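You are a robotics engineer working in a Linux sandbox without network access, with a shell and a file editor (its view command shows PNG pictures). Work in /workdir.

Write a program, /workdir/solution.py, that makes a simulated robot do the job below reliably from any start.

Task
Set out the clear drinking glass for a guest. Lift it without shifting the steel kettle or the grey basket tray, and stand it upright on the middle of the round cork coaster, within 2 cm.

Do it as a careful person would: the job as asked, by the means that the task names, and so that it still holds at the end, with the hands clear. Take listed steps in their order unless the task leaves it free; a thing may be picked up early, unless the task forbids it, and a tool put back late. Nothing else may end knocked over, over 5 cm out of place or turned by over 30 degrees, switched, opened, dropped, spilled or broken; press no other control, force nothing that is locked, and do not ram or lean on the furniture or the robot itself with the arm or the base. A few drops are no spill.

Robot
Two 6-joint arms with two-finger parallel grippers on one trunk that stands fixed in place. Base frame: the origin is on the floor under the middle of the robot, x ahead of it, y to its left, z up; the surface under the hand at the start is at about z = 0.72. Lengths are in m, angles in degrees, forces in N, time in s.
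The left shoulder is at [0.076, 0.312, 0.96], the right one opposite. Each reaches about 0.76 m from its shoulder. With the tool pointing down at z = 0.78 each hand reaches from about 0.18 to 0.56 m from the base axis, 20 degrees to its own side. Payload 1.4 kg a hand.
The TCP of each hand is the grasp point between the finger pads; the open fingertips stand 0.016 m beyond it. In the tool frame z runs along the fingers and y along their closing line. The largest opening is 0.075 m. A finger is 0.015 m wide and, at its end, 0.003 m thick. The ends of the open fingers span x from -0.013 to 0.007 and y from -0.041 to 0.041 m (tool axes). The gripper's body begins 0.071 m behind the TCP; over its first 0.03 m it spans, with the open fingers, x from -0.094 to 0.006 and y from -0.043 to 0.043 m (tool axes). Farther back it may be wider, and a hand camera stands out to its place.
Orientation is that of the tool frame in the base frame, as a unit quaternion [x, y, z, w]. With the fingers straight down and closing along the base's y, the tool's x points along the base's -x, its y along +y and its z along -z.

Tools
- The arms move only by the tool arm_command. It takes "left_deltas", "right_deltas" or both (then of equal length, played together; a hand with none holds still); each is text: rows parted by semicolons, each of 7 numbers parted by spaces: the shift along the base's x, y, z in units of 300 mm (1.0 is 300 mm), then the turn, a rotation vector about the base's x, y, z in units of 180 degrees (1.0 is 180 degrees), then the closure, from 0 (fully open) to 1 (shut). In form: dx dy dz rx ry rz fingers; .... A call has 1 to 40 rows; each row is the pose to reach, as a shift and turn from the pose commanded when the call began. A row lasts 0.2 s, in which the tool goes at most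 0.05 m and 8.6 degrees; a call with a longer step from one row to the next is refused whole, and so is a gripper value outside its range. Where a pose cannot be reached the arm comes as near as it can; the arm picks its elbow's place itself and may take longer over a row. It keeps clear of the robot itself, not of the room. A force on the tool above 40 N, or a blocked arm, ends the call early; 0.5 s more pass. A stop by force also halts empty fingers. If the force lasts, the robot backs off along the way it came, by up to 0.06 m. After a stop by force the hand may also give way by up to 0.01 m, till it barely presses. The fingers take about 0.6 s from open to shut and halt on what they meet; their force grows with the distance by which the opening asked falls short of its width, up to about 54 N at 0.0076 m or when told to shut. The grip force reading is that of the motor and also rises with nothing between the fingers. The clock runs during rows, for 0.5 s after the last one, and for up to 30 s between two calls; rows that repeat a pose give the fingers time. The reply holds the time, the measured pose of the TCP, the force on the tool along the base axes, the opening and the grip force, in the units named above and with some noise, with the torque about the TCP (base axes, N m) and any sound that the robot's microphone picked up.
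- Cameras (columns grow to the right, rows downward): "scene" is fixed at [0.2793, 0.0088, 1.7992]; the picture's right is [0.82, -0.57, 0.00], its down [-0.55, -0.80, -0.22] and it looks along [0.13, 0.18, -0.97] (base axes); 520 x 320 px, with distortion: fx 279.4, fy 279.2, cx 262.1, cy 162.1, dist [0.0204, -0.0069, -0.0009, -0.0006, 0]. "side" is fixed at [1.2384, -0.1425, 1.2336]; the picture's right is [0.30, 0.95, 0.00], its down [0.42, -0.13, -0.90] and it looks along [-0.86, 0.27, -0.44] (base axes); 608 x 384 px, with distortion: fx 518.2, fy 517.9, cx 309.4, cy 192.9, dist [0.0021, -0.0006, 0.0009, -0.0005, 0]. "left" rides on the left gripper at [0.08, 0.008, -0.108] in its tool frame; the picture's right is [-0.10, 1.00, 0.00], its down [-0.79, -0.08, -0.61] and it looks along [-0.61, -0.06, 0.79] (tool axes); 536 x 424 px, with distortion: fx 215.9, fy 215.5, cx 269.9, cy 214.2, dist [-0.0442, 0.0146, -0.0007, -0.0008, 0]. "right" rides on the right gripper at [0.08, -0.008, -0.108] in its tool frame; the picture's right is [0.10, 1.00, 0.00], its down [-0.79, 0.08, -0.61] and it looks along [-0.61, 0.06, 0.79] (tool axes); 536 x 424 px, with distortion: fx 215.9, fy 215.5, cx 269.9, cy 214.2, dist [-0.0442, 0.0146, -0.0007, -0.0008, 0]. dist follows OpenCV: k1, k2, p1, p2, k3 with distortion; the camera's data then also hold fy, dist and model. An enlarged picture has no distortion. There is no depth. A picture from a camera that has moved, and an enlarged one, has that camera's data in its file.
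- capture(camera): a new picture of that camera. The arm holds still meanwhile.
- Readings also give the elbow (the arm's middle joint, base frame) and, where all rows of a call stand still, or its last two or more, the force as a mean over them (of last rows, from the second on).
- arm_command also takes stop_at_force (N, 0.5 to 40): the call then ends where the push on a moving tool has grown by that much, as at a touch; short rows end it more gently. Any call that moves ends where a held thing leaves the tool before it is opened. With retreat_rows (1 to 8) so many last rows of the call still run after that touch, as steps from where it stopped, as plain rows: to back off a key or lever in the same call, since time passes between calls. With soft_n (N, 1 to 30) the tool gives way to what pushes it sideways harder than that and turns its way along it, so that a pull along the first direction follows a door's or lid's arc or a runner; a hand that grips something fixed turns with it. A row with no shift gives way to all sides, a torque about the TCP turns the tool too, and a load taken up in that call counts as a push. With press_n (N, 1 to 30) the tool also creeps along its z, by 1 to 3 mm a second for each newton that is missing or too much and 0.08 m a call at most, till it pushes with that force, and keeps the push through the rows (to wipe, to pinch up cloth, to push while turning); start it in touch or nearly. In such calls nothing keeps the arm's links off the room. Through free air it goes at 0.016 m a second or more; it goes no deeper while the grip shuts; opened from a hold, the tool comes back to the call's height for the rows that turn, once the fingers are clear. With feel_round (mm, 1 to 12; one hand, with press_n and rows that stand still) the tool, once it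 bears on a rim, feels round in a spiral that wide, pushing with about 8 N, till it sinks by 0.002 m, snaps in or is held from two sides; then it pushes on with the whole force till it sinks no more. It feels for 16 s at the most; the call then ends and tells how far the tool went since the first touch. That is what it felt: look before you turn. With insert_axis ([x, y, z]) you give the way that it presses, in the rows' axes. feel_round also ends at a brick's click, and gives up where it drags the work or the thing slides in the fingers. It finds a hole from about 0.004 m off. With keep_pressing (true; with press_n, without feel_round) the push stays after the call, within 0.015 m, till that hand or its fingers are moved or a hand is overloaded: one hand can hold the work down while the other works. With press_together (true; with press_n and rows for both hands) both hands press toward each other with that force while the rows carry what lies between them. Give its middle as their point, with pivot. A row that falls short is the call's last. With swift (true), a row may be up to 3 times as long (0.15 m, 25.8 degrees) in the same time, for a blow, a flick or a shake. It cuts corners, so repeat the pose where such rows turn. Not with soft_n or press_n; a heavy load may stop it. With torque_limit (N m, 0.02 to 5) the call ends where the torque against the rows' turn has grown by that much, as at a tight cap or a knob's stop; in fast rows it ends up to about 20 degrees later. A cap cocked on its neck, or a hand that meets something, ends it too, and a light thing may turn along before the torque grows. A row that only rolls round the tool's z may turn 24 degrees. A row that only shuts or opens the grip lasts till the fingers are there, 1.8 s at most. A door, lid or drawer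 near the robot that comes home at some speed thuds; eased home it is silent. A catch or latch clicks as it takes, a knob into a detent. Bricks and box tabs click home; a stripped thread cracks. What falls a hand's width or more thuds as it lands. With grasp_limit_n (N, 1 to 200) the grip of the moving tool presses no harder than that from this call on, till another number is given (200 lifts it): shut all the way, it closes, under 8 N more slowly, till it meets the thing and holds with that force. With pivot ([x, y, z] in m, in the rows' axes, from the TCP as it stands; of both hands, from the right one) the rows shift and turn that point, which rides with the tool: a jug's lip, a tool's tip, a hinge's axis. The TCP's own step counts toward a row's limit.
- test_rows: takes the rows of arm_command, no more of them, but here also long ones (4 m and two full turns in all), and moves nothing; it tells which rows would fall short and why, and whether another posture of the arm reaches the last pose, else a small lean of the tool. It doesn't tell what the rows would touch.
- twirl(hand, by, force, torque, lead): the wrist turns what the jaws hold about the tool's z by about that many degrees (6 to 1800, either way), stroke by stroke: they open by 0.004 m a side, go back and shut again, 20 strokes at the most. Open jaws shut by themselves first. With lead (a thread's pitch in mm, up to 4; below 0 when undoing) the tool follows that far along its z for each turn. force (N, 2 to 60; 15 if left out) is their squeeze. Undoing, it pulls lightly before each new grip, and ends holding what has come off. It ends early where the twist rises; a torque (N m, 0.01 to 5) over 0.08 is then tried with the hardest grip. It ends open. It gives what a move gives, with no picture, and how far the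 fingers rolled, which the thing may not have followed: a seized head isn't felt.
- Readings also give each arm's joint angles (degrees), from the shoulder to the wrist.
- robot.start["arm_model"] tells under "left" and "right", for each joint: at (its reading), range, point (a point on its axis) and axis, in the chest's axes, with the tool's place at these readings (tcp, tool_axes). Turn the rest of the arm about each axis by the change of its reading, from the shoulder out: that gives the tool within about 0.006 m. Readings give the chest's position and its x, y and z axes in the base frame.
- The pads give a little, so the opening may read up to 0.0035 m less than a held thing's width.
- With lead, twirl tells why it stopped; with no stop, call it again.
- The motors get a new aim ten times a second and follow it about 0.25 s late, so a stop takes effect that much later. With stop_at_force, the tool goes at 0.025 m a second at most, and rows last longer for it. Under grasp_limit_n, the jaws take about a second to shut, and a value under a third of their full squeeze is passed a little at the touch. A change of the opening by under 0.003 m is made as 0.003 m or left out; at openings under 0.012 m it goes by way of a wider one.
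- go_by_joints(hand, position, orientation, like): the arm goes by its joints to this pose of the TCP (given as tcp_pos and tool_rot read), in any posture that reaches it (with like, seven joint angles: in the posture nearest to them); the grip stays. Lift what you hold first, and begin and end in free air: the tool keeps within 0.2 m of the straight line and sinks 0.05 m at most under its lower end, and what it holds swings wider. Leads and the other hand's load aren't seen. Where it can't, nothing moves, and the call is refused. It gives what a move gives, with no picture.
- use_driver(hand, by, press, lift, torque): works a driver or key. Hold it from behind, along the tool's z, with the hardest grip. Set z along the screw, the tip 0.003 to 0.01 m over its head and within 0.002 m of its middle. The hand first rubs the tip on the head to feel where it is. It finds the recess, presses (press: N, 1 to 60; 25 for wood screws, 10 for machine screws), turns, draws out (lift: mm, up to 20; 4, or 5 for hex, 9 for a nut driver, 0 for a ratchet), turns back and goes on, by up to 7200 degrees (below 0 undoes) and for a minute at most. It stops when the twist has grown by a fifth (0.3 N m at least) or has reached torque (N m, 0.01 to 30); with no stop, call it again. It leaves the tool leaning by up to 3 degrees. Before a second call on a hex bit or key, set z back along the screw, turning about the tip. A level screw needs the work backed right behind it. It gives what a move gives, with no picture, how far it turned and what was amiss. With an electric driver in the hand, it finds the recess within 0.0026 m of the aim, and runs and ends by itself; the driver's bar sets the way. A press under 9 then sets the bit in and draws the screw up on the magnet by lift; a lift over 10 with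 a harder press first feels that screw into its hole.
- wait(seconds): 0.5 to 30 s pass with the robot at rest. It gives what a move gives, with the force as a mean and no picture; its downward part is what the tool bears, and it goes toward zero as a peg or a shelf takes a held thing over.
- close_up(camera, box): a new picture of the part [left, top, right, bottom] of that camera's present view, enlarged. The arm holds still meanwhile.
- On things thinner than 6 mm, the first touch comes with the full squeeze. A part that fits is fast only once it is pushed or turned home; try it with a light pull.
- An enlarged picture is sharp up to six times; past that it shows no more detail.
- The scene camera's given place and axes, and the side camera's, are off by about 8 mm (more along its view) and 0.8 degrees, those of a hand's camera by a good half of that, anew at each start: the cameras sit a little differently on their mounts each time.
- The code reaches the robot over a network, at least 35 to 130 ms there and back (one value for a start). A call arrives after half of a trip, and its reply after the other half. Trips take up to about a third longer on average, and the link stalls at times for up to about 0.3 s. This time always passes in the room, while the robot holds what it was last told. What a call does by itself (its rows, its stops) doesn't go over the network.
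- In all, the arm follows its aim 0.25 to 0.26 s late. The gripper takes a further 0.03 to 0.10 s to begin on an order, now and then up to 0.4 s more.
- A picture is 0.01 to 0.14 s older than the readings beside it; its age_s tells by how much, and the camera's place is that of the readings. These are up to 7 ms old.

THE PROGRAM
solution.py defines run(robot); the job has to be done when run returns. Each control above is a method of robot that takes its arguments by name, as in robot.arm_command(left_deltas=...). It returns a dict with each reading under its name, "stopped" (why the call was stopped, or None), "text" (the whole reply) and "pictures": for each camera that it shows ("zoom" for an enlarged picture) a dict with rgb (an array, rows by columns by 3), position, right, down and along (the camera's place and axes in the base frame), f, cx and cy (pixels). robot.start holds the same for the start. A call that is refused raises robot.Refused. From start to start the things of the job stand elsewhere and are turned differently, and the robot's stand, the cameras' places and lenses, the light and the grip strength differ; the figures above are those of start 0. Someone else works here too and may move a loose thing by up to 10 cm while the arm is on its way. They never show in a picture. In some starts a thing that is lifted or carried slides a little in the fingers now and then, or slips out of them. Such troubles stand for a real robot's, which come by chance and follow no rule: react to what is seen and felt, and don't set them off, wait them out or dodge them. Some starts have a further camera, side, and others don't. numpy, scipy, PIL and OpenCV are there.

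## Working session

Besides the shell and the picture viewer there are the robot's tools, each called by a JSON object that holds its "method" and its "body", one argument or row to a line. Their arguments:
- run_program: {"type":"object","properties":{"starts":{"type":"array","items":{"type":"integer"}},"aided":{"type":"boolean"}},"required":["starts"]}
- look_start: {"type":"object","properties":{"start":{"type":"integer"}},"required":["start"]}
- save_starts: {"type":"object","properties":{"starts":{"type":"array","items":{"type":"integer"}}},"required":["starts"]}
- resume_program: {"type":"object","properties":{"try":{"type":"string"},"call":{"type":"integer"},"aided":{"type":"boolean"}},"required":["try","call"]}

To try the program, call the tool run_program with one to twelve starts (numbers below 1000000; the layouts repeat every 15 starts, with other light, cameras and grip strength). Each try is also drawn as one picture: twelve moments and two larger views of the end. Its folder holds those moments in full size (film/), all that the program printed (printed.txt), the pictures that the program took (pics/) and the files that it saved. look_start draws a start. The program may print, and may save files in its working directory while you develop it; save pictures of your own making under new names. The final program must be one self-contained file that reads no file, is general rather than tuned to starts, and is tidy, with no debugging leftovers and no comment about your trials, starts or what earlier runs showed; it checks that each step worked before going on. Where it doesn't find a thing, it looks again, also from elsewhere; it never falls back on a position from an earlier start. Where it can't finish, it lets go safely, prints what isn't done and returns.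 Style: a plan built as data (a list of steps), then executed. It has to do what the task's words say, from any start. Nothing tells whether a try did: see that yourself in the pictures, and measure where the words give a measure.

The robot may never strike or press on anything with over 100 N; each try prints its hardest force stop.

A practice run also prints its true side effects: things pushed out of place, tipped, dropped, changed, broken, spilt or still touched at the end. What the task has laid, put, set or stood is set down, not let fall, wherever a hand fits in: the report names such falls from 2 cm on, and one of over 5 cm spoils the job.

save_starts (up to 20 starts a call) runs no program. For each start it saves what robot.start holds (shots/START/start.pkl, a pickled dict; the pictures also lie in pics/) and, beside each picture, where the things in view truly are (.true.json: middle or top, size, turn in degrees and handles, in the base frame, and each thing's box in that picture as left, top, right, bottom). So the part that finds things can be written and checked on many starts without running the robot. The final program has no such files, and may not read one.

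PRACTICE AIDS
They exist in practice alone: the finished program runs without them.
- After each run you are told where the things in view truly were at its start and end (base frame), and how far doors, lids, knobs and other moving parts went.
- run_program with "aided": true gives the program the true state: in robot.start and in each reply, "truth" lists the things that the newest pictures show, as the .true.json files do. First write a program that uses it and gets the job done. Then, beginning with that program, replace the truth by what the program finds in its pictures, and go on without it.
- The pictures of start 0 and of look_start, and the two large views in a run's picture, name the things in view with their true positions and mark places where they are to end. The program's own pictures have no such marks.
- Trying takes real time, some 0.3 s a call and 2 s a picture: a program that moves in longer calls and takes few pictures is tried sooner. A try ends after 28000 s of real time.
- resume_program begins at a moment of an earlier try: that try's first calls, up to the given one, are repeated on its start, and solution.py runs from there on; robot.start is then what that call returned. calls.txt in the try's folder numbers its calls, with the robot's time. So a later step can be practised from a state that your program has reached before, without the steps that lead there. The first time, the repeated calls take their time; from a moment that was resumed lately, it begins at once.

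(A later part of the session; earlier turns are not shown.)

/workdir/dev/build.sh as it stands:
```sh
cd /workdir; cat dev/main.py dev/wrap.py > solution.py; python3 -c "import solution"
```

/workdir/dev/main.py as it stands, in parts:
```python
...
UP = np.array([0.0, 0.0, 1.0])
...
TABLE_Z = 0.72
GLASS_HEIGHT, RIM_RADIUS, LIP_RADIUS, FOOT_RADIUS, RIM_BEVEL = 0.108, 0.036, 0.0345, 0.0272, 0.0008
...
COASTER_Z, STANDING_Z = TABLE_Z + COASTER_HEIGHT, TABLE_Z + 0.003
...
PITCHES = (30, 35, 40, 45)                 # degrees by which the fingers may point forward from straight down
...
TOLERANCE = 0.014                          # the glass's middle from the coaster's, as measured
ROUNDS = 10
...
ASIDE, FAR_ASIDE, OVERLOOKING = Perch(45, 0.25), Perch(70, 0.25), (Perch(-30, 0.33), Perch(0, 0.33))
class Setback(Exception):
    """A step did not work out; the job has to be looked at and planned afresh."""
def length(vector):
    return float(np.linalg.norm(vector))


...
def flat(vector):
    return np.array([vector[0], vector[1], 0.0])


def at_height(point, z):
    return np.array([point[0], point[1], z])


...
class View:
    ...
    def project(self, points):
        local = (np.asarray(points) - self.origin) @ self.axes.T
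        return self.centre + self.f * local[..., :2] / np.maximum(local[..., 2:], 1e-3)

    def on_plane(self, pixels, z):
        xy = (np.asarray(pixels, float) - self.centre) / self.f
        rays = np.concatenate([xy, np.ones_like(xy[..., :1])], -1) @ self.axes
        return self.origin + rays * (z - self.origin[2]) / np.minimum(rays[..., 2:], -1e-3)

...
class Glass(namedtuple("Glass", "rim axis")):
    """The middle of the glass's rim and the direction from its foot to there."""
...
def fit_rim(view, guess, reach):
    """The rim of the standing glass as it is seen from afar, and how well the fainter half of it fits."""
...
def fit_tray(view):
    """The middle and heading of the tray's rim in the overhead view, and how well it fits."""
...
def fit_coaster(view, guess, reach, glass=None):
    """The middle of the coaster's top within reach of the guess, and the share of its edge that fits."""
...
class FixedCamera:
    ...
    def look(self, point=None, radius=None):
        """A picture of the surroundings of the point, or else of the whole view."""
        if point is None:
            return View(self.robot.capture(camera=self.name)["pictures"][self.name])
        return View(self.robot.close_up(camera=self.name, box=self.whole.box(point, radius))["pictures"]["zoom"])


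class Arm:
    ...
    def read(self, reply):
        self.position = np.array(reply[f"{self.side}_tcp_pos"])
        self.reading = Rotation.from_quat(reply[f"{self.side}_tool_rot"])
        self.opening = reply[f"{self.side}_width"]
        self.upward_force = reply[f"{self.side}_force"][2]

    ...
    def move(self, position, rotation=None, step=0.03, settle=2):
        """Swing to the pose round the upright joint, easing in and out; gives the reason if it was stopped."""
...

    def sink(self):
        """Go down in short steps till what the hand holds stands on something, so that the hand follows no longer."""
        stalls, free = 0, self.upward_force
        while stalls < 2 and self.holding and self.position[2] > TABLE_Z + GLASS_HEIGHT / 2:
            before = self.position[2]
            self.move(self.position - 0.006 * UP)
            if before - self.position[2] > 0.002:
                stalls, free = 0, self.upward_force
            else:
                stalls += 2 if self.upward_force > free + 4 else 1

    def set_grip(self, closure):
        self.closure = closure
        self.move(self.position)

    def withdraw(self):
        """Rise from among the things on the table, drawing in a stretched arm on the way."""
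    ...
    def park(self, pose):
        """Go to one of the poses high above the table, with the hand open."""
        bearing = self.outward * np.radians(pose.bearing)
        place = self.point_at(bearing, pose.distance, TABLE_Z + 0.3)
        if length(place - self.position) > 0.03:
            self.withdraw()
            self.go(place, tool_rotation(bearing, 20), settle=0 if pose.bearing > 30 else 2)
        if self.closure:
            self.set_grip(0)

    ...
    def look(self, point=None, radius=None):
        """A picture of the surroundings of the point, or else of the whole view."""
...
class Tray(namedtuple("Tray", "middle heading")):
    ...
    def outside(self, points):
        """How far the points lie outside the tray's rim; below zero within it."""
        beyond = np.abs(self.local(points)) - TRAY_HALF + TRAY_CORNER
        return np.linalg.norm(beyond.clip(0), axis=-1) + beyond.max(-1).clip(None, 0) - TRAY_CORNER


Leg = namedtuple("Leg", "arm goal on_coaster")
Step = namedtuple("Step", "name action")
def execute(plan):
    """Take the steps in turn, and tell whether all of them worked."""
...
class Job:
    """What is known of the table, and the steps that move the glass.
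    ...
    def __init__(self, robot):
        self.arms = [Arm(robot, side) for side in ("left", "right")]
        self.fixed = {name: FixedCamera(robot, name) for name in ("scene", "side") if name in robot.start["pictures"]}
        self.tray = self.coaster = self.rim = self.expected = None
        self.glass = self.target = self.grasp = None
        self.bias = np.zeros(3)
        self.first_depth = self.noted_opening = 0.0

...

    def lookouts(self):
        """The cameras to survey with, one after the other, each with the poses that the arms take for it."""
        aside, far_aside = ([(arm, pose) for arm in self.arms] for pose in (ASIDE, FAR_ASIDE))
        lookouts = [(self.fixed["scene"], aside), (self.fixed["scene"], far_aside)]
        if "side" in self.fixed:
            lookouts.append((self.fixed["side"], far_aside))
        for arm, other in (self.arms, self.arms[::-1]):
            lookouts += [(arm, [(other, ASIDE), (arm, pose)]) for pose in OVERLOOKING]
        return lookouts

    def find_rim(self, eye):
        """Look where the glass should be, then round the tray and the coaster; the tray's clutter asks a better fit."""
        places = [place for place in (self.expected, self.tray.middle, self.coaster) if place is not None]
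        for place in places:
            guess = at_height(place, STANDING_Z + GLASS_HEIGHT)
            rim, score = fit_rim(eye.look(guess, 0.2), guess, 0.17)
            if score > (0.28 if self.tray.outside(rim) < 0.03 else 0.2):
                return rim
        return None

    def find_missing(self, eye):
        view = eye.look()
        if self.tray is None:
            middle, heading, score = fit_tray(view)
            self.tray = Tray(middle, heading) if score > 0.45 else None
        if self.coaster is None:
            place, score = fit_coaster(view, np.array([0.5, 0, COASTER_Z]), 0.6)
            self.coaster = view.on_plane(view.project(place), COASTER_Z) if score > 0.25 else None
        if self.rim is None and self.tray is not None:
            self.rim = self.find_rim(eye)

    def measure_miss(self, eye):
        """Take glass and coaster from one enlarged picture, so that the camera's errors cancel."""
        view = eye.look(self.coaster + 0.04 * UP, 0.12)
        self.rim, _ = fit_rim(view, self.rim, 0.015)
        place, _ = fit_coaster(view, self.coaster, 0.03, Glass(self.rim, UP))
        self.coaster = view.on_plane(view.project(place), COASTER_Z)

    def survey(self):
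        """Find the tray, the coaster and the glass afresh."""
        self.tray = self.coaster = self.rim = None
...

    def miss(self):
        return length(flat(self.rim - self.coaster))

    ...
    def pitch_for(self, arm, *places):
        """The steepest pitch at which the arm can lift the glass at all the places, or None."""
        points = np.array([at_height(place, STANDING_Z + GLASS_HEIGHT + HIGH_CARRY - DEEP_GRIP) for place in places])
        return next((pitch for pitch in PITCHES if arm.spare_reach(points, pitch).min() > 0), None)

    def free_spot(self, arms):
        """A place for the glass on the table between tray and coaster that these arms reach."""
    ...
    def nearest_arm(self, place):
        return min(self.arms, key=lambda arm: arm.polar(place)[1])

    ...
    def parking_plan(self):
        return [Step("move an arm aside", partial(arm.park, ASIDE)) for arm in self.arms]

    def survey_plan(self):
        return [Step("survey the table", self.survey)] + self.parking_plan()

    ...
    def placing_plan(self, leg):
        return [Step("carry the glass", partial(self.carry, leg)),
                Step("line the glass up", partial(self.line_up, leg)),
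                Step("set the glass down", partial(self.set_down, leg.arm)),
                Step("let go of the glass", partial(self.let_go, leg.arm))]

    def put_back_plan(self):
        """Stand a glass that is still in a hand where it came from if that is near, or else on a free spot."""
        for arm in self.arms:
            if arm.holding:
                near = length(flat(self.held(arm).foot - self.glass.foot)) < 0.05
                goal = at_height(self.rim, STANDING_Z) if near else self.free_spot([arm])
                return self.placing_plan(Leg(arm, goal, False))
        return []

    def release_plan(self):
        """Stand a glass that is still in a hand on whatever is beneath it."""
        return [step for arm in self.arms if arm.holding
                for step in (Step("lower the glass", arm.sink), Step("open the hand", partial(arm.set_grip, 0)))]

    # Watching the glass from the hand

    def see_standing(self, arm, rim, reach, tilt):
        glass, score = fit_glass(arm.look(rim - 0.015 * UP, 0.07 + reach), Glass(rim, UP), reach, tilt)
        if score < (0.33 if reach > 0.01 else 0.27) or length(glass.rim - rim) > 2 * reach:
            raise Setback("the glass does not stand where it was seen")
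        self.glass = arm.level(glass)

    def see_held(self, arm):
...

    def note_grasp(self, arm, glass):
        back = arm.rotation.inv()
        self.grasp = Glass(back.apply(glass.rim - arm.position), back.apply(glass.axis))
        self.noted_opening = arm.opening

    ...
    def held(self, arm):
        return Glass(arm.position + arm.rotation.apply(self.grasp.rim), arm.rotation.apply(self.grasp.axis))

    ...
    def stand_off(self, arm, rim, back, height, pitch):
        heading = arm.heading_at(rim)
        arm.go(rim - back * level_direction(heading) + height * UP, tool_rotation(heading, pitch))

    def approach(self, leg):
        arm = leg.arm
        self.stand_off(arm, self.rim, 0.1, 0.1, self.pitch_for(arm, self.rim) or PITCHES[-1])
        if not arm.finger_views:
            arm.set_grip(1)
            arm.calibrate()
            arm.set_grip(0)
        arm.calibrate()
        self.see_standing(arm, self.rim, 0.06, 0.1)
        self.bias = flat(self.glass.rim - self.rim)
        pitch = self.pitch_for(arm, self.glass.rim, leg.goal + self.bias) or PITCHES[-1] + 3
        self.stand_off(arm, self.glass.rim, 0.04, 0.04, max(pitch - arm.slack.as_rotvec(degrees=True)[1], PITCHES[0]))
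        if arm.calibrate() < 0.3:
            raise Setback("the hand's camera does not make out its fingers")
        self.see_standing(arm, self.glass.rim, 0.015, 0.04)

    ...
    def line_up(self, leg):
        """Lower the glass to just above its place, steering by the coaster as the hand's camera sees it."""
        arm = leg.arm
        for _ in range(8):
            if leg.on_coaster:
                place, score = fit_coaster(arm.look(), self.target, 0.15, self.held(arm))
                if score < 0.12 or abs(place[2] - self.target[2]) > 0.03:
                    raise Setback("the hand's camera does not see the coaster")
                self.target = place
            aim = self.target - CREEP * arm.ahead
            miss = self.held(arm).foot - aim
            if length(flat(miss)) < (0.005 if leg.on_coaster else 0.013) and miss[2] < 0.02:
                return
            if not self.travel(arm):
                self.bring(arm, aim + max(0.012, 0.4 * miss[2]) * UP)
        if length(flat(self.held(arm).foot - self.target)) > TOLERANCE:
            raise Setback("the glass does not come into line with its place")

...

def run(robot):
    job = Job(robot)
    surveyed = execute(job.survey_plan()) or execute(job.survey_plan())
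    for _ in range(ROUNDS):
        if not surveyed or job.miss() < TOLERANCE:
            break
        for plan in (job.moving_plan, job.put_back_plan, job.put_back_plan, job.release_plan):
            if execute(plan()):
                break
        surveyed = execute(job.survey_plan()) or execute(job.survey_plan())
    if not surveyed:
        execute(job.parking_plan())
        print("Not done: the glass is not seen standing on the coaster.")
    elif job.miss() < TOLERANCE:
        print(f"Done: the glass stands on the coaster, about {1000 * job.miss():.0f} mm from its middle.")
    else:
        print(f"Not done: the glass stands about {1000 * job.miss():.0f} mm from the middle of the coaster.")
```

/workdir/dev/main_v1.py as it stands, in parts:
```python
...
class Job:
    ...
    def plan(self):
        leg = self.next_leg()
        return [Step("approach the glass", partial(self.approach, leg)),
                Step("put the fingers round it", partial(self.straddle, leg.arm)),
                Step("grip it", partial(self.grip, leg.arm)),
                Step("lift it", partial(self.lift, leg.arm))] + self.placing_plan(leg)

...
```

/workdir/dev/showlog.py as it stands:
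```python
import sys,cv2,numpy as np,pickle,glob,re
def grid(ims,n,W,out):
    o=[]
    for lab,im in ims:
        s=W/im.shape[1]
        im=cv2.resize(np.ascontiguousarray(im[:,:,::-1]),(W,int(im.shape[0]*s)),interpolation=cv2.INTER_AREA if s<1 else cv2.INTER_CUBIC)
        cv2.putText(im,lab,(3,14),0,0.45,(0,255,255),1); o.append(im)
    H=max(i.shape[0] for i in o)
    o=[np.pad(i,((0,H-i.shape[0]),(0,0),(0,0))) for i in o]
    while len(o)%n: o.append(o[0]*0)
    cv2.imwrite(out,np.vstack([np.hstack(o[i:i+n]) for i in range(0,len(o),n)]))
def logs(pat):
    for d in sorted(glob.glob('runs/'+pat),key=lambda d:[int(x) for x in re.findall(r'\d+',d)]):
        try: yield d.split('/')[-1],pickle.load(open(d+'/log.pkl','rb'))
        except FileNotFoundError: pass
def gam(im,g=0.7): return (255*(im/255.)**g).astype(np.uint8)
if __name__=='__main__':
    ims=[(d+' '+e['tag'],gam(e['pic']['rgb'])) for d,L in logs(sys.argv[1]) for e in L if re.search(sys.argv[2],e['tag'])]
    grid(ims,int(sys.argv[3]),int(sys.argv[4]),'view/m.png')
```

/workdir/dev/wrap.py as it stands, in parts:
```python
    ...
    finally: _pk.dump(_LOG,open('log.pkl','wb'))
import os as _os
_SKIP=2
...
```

```bash
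cd /workdir; cp dev/main.py dev/main_v2.py; cat > dev/edit1.py <<'E'
import re
s=open('dev/main.py').read()
def rep(a,b):
    global s
    assert s.count(a)==1,(s.count(a),a)
    s=s.replace(a,b)
def between(a,b,new):
    global s
    i=s.index(a); j=s.index(b,i)
    s=s[:i]+new+s[j:]

between("    def sink(self):","    def set_grip",'''    def sink(self):
        """Go down in short steps till what the hand holds stands on something, so that the hand follows no longer."""
        stalls, free = 0, self.upward_force
        while stalls < 2 and self.holding:
            before = self.position[2]
            if before < TABLE_Z + GLASS_HEIGHT / 2:
                self.withdraw()
                raise Setback("nothing bears the glass there")
            self.move(self.position - 0.006 * UP)
            if before - self.position[2] > 0.002:
                stalls, free = 0, self.upward_force
            else:
                stalls += 2 if self.upward_force > free + 4 else 1

''')
rep('''        """Go to one of the poses high above the table, with the hand open."""''','''        """Go to one of the poses high above the table, and open the hand if it is empty."""''')
rep('''        if self.closure:
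            self.set_grip(0)''','''        if self.closure and not self.holding:
            self.set_grip(0)''')

between("    def lookouts(self):","    def miss(self):",'''    def lookouts(self):
        """The cameras to survey with, one after the other, each with the poses that the arms take for it."""
        aside, far_aside = ([(arm, pose) for arm in self.arms] for pose in (ASIDE, FAR_ASIDE))
        lookouts = [(self.overhead, aside)] + [(eye, far_aside) for eye in self.fixed]
        for arm, other in (self.arms, self.arms[::-1]):
            lookouts += [(arm, [(other, ASIDE), (arm, pose)]) for pose in OVERLOOKING]
        return lookouts

    def survey(self):
        """Find the tray, the coaster and the glass afresh, from one lookout after the other."""
        self.tray = self.coaster = self.rim = None
        self.inspected = []
        for eye, poses in self.lookouts():
            if execute([Step("move an arm for a look", partial(arm.park, pose)) for arm, pose in poses]):
                self.find_missing(eye)
            if self.rim is not None:
                self.expected = self.rim
                return
        missing = "tray" if self.tray is None else "coaster" if self.coaster is None else "glass standing upright"
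        raise Setback(f"no camera finds the {missing}")

    def find_missing(self, eye):
        view = eye.look()
        doubt = 0 if eye is self.overhead else 0.15    # slanting views mislead more easily
        if self.tray is None:
            middle, heading, score = fit_tray(view)
            self.tray = Tray(middle, heading) if score > 0.45 + doubt else None
        if self.coaster is None:
            place, score = fit_coaster(view, np.array([0.5, 0, COASTER_Z]), 0.6)
            self.coaster = view.on_plane(view.project(place), COASTER_Z) if score > 0.25 + doubt else None
        if self.tray is not None and self.coaster is not None:
            self.rim = self.find_rim(eye)

    def find_rim(self, eye):
        """Look where the glass should be, then round the tray and the coaster; what is doubtful, from close by."""
        doubtful = []
        for place in (self.expected, self.tray.middle, self.coaster):
            if place is not None:
                guess = at_height(place, STANDING_Z + GLASS_HEIGHT)
                rim, score = fit_rim(eye.look(guess, 0.2), guess, 0.17)
                merit = score - (0.28 if self.tray.outside(rim) < 0.03 else 0.2)    # the tray is full of edges
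                if eye is self.overhead and merit > 0:
                    return rim
                doubtful.append((merit, rim))
        for _, rim in sorted(doubtful, key=lambda sighting: -sighting[0]):
            arm = self.nearest_arm(rim)
            if self.pitch_for(arm, rim) and all(length(rim - place) > 0.04 for place in self.inspected):
                if execute(self.parking_plan() + [Step("make out the glass", partial(self.inspect, arm, rim))]):
                    return at_height(self.glass.rim, rim[2])
        return None

    def inspect(self, arm, rim):
        self.inspected.append(rim)
        self.stand_off(arm, rim, 0.1, 0.14, PITCHES[0])
        self.see_standing(arm, rim, 0.06, 0.1, least=0.42)

    def measure(self):
        """Near the coaster, take it and the glass from one enlarged picture, so that the camera's errors cancel."""
        if self.miss() < 0.1:
            view = self.overhead.look(self.coaster + 0.04 * UP, 0.12)
            self.rim, _ = fit_rim(view, self.rim, 0.025)
            place, _ = fit_coaster(view, self.coaster, 0.03, Glass(self.rim, UP))
            self.coaster = view.on_plane(view.project(place), COASTER_Z)

''')
rep('''        self.fixed = {name: FixedCamera(robot, name) for name in ("scene", "side") if name in robot.start["pictures"]}
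''','''        self.fixed = [FixedCamera(robot, name) for name in ("scene", "side") if name in robot.start["pictures"]]
        self.overhead = self.fixed[0]
        self.inspected = []
''')
rep('''        return [Step("survey the table", self.survey)] + self.parking_plan()''',
'''        return [Step("survey the table", self.survey), *self.parking_plan(), Step("measure the miss", self.measure)]''')
rep('''    def see_standing(self, arm, rim, reach, tilt):''','''    def see_standing(self, arm, rim, reach, tilt, least=0.27):''')
rep('''        if score < (0.33 if reach > 0.01 else 0.27) or length''','''        if score < least or length''')
rep('''        self.see_standing(arm, self.rim, 0.06, 0.1)''','''        self.see_standing(arm, self.rim, 0.06, 0.1, least=0.33)''')
rep('''        self.see_standing(arm, self.glass.rim, 0.015, 0.04)''','''        self.see_standing(arm, self.glass.rim, 0.015, 0.04, least=0.33)''')
rep('''                place, score = fit_coaster(arm.look(), self.target, 0.15, self.held(arm))
                if score < 0.12 or abs(place[2] - self.target[2]) > 0.03:
                    raise Setback("the hand's camera does not see the coaster")
                self.target = place
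''','''                self.see_coaster(arm)
''')
rep('''    def note_grasp(self, arm, glass):''','''    def see_coaster(self, arm):
        """Aim at the coaster as the hand's camera sees it; if it is far from where it was, it has to be plain."""
        place, score = fit_coaster(arm.look(), self.target, 0.15, self.held(arm))
        shift = place - self.target
        if score < (0.12 if length(flat(shift)) < 0.035 else 0.3) or abs(shift[2]) > 0.03:
            raise Setback("the hand's camera does not see the coaster")
        self.target = place

    def note_grasp(self, arm, glass):''')
between("    def put_back_plan(self):","    # Watching the glass",'''    def put_back_plan(self, detour):
        """Stand a glass that is still in a hand where it came from or, if that is far, by detour on a free spot."""
        for arm in self.arms:
            if arm.holding:
                far = length(flat(self.held(arm).foot - self.glass.foot)) > 0.05
                goal = self.free_spot([arm]) if far and detour else at_height(self.rim, STANDING_Z)
                return self.placing_plan(Leg(arm, goal, False))
        return []

    def release_plan(self):
        """Stand a glass that is still in a hand on whatever is beneath it."""
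        return [step for arm in self.arms if arm.holding
                for step in (Step("lower the glass", arm.sink), Step("open the hand", partial(arm.set_grip, 0)))]

''')
open('dev/main.py','w').write(s)
E
python3 dev/edit1.py; python3 -c "import sys; sys.path.insert(0,'dev'); import main"
```

```text
(no output)
```

```bash
cd /workdir; cat > dev/edit2.py <<'E'
s=open('dev/main.py').read()
i=s.index("def run(robot):")
s=s[:i]+'''def run(robot):
    job = Job(robot)
    put_aside, put_back = (partial(job.put_back_plan, detour) for detour in (True, False))
    surveyed = execute(job.survey_plan()) or execute(job.survey_plan())
    for _ in range(ROUNDS):
        if not surveyed or job.miss() < TOLERANCE:
            break
        if not any(execute(plan()) for plan in (job.moving_plan, put_aside, put_aside, job.release_plan, put_back)):
            if any(arm.holding for arm in job.arms):
                print("Not done: the glass is still in the hand, with no safe place found to stand it.")
                return
        surveyed = execute(job.survey_plan()) or execute(job.survey_plan())
    if not surveyed:
        execute(job.parking_plan())
        print("Not done: the glass is not seen standing on the coaster.")
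    elif job.miss() < TOLERANCE:
        print(f"Done: the glass stands on the coaster, about {1000 * job.miss():.0f} mm from its middle.")
    else:
        print(f"Not done: the glass stands about {1000 * job.miss():.0f} mm from the middle of the coaster.")
'''
open('dev/main.py','w').write(s)
w=open('dev/wrap.py').read()
i=w.index("import os as _os")
w=w[:i]+'''_SKIP=1
if _SKIP==1:   # every overhead sighting is doubtful
    _fr=fit_rim
    def fit_rim(v,g,r):
        p,s=_fr(v,g,r); return p,s-0.5
if _SKIP==2:   # no overhead lookouts
    _lo=Job.lookouts
    Job.lookouts=lambda s:[l for l in _lo(s) if l[0] is not s.overhead]
'''
open('dev/wrap.py','w').write(w)
E
python3 dev/edit2.py; sh dev/build.sh
cat > dev/t18.py <<'E'
import sys; sys.path.insert(0,'dev')
from main import *
from showlog import logs
R=[]
for g in sys.argv[1:]:
  for d,L in logs(g):
    z=[e['out'][('left' if 'left_deltas' in e['kw'] else 'right')+'_tcp_pos'][2] for e in L if e['kind']=='arm_command' and e['where']=='set_down']
    if z: R.append((min(z),d))
print(sorted(R)[:8])
E
python3 dev/t18.py '01[234]_*'
```

```text
[(0.795, '014_start112'), (0.7963, '014_start134'), (0.7969, '013_start104'), (0.7975, '013_start109'), (0.7997, '014_start114'), (0.8, '014_start129'), (0.8004, '013_start110'), (0.8005, '013_start102')]
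```

{"method": "run_program", "body": {
  "starts": [137,111,121]
}}

```text
start 137: the program ran to its end; ended at 165 s after 110 calls; force stops 0; side effects: none; picture: runs/016_start137/film.png
truly, at the start (base frame, m): drinking glass middle [0.589, 0.121, 0.777], turned -35.0 degrees; coaster top [0.486, -0.192, 0.726], turned 16.0 degrees; steel kettle middle [0.743, 0.154, 0.814], turned -28.0 degrees; coaster middle [0.486, -0.192, 0.723], turned 16.0 degrees; left zip lip middle [0.569, 0.017, 0.726], turned -41.0 degrees; kettle lid middle [0.726, 0.163, 0.899], turned to -0.0 degrees (shut 0.0, open 82.0); middle zip lip middle [0.613, -0.022, 0.726], turned -41.0 degrees; grey basket tray middle [0.684, 0.103, 0.754], turned -41.0 degrees; clear zip bag middle [0.655, 0.025, 0.729]; paper napkin middle [0.653, 0.022, 0.725], its own corners [[0.584, 0.028, 0.724], [0.678, -0.043, 0.725], [0.722, 0.016, 0.725], [0.628, 0.087, 0.725]], 100% lying open; paper napkin middle [0.663, 0.025, 0.724], its own corners [[0.595, 0.041, 0.724], [0.678, -0.043, 0.724], [0.731, 0.01, 0.724], [0.647, 0.093, 0.724]], 100% lying open
truly, at the end (base frame, m): drinking glass middle [0.487, -0.194, 0.78], turned -75.0 degrees; coaster top [0.488, -0.192, 0.726], turned 16.0 degrees; steel kettle middle [0.743, 0.154, 0.814], turned -28.0 degrees
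truly, parts that move: kettle lid turns from 0 (shut) to 82 (open) degrees: -0 at the start, -0 to -0 on the way, -0 at the end; kettle switch turns from 0 (shut) to 14 (open) degrees: 0 at the start, 0 to 0 on the way, 0 at the end
Done: the glass stands on the coaster, about 2 mm from its middle.

start 111: the program ran to its end; ended at 87 s after 65 calls; force stops 0; side effects: none; picture: runs/016_start111/film.png
truly, at the start (base frame, m): drinking glass middle [0.552, -0.331, 0.777], turned -80.0 degrees; coaster top [0.282, -0.387, 0.726], turned -1.0 degrees; steel kettle middle [0.684, -0.417, 0.814], turned -73.0 degrees; coaster middle [0.282, -0.387, 0.723], turned -1.0 degrees; left zip lip middle [0.464, -0.39, 0.726], turned -86.0 degrees; middle zip lip middle [0.468, -0.45, 0.726], turned -86.0 degrees; right zip lip middle [0.472, -0.509, 0.726], turned -86.0 degrees; clear zip bag middle [0.531, -0.445, 0.729]; paper napkin middle [0.527, -0.447, 0.725], its own corners [[0.482, -0.393, 0.724], [0.499, -0.51, 0.725], [0.572, -0.5, 0.725], [0.555, -0.383, 0.725]], 100% lying open; paper napkin middle [0.53, -0.443, 0.724], its own corners [[0.487, -0.389, 0.724], [0.499, -0.506, 0.724], [0.573, -0.498, 0.724], [0.56, -0.381, 0.724]], 100% lying open; paper napkin middle [0.536, -0.451, 0.724], its own corners [[0.499, -0.392, 0.724], [0.499, -0.51, 0.724], [0.573, -0.51, 0.724], [0.573, -0.392, 0.724]], 100% lying open; kettle lid middle [0.679, -0.399, 0.899], turned to -0.0 degrees (shut 0.0, open 82.0); grey basket tray middle [0.606, -0.411, 0.754], turned -86.0 degrees; kettle switch middle [0.707, -0.491, 0.905], turned to 0.0 degrees (shut 0.0, open 14.0)
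truly, at the end (base frame, m): drinking glass middle [0.286, -0.387, 0.78], turned -135.0 degrees; coaster top [0.285, -0.389, 0.726], turned 0.0 degrees; steel kettle middle [0.684, -0.417, 0.814], turned -73.0 degrees; coaster middle [0.285, -0.389, 0.723], turned 0.0 degrees; middle zip lip middle [0.468, -0.45, 0.726], turned -86.0 degrees; middle bag zip middle [0.468, -0.45, 0.724], turned -86.0 degrees; right zip lip middle [0.472, -0.509, 0.726], turned -86.0 degrees; left zip lip middle [0.464, -0.39, 0.726], turned -86.0 degrees; left bag zip middle [0.464, -0.39, 0.724], turned -86.0 degrees; clear zip bag middle [0.531, -0.445, 0.729]; paper napkin middle [0.527, -0.447, 0.725], its own corners [[0.482, -0.393, 0.724], [0.499, -0.51, 0.725], [0.572, -0.5, 0.725], [0.555, -0.383, 0.725]], 100% lying open; paper napkin middle [0.53, -0.443, 0.724], its own corners [[0.487, -0.389, 0.724], [0.499, -0.506, 0.724], [0.573, -0.498, 0.724], [0.56, -0.381, 0.724]], 100% lying open; paper napkin middle [0.536, -0.451, 0.724], its own corners [[0.499, -0.392, 0.724], [0.499, -0.51, 0.724], [0.573, -0.51, 0.724], [0.573, -0.392, 0.724]], 100% lying open
truly, parts that move: kettle lid turns from 0 (shut) to 82 (open) degrees: -0 at the start, -0 to -0 on the way, -0 at the end; kettle switch turns from 0 (shut) to 14 (open) degrees: 0 at the start, 0 to 0 on the way, 0 at the end
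Done: the glass stands on the coaster, about 3 mm from its middle.

start 121: the program ran to its end; ended at 164 s after 106 calls; force stops 0; side effects: none; picture: runs/016_start121/film.png
truly, at the start (base frame, m): drinking glass middle [0.624, 0.086, 0.777], turned -35.0 degrees; coaster top [0.617, -0.234, 0.726], turned 101.0 degrees; steel kettle middle [0.779, 0.118, 0.814], turned -28.0 degrees; coaster middle [0.617, -0.234, 0.723], turned 101.0 degrees; middle zip lip middle [0.649, -0.058, 0.726], turned -41.0 degrees
truly, at the end (base frame, m): drinking glass middle [0.619, -0.235, 0.78], turned -75.0 degrees; coaster top [0.617, -0.234, 0.726], turned 101.0 degrees; steel kettle middle [0.779, 0.118, 0.814], turned -28.0 degrees
truly, parts that move: kettle lid turns from 0 (shut) to 82 (open) degrees: -0 at the start, -0 to -0 on the way, -0 at the end; kettle switch turns from 0 (shut) to 14 (open) degrees: 0 at the start, 0 to 0 on the way, 0 at the end
Done: the glass stands on the coaster, about 2 mm from its middle.
```

```bash
cd /workdir; sed -i 's/^_SKIP=.*/_SKIP=2/' dev/wrap.py; sh dev/build.sh
```

```text
(no output)
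```

{"method": "run_program", "body": {
  "starts": [121,111]
}}

```text
start 121: the program ran to its end; ended at 65 s after 27 calls; force stops 0; side effects: none; picture: runs/017_start121/film.png
truly, at the start (base frame, m): drinking glass middle [0.624, 0.086, 0.777], turned -35.0 degrees; coaster top [0.617, -0.234, 0.726], turned 101.0 degrees; steel kettle middle [0.779, 0.118, 0.814], turned -28.0 degrees; coaster middle [0.617, -0.234, 0.723], turned 101.0 degrees; middle zip lip middle [0.649, -0.058, 0.726], turned -41.0 degrees
truly, at the end (base frame, m): drinking glass middle [0.624, 0.086, 0.777], turned -35.0 degrees; coaster top [0.617, -0.234, 0.726], turned 101.0 degrees; steel kettle middle [0.779, 0.118, 0.814], turned -28.0 degrees
truly, parts that move: kettle lid turns from 0 (shut) to 82 (open) degrees: -0 at the start, -0 to -0 on the way, -0 at the end
Could not survey the table: no camera finds the tray.
Could not survey the table: no camera finds the tray.
Not done: the glass is not seen standing on the coaster.

start 111: the program ran to its end; ended at 66 s after 27 calls; force stops 0; side effects: none; picture: runs/017_start111/film.png
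truly, at the start (base frame, m): drinking glass middle [0.552, -0.331, 0.777], turned -80.0 degrees; coaster top [0.282, -0.387, 0.726], turned -1.0 degrees; steel kettle middle [0.684, -0.417, 0.814], turned -73.0 degrees; coaster middle [0.282, -0.387, 0.723], turned -1.0 degrees; left zip lip middle [0.464, -0.39, 0.726], turned -86.0 degrees; middle zip lip middle [0.468, -0.45, 0.726], turned -86.0 degrees; right zip lip middle [0.472, -0.509, 0.726], turned -86.0 degrees; clear zip bag middle [0.531, -0.445, 0.729]; paper napkin middle [0.527, -0.447, 0.725], its own corners [[0.482, -0.393, 0.724], [0.499, -0.51, 0.725], [0.572, -0.5, 0.725], [0.555, -0.383, 0.725]], 100% lying open; paper napkin middle [0.53, -0.443, 0.724], its own corners [[0.487, -0.389, 0.724], [0.499, -0.506, 0.724], [0.573, -0.498, 0.724], [0.56, -0.381, 0.724]], 100% lying open; paper napkin middle [0.536, -0.451, 0.724], its own corners [[0.499, -0.392, 0.724], [0.499, -0.51, 0.724], [0.573, -0.51, 0.724], [0.573, -0.392, 0.724]], 100% lying open; kettle lid middle [0.679, -0.399, 0.899], turned to -0.0 degrees (shut 0.0, open 82.0); grey basket tray middle [0.606, -0.411, 0.754], turned -86.0 degrees; kettle switch middle [0.707, -0.491, 0.905], turned to 0.0 degrees (shut 0.0, open 14.0)
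truly, at the end (base frame, m): drinking glass middle [0.552, -0.331, 0.777], turned -80.0 degrees; coaster top [0.282, -0.387, 0.726], turned -1.0 degrees; steel kettle middle [0.684, -0.417, 0.814], turned -73.0 degrees; coaster middle [0.282, -0.387, 0.723], turned -1.0 degrees; middle zip lip middle [0.468, -0.45, 0.726], turned -86.0 degrees; right zip lip middle [0.472, -0.509, 0.726], turned -86.0 degrees; left zip lip middle [0.464, -0.39, 0.726], turned -86.0 degrees; clear zip bag middle [0.531, -0.445, 0.729]; paper napkin middle [0.527, -0.447, 0.725], its own corners [[0.482, -0.393, 0.724], [0.499, -0.51, 0.725], [0.572, -0.5, 0.725], [0.555, -0.383, 0.725]], 100% lying open; paper napkin middle [0.53, -0.443, 0.724], its own corners [[0.487, -0.389, 0.724], [0.499, -0.506, 0.724], [0.573, -0.498, 0.724], [0.56, -0.381, 0.724]], 100% lying open; paper napkin middle [0.536, -0.451, 0.724], its own corners [[0.499, -0.392, 0.724], [0.499, -0.51, 0.724], [0.573, -0.51, 0.724], [0.573, -0.392, 0.724]], 100% lying open
truly, parts that move: kettle lid turns from 0 (shut) to 82 (open) degrees: -0 at the start, -0 to -0 on the way, -0 at the end; kettle switch turns from 0 (shut) to 14 (open) degrees: 0 at the start, 0 to 0 on the way, 0 at the end
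Could not survey the table: no camera finds the tray.
Could not survey the table: no camera finds the tray.
Not done: the glass is not seen standing on the coaster.
```

```bash
cd /workdir; sed -i 's/^_SKIP=.*/_SKIP=0/' dev/wrap.py; sh dev/build.sh
```

```text
(no output)
```

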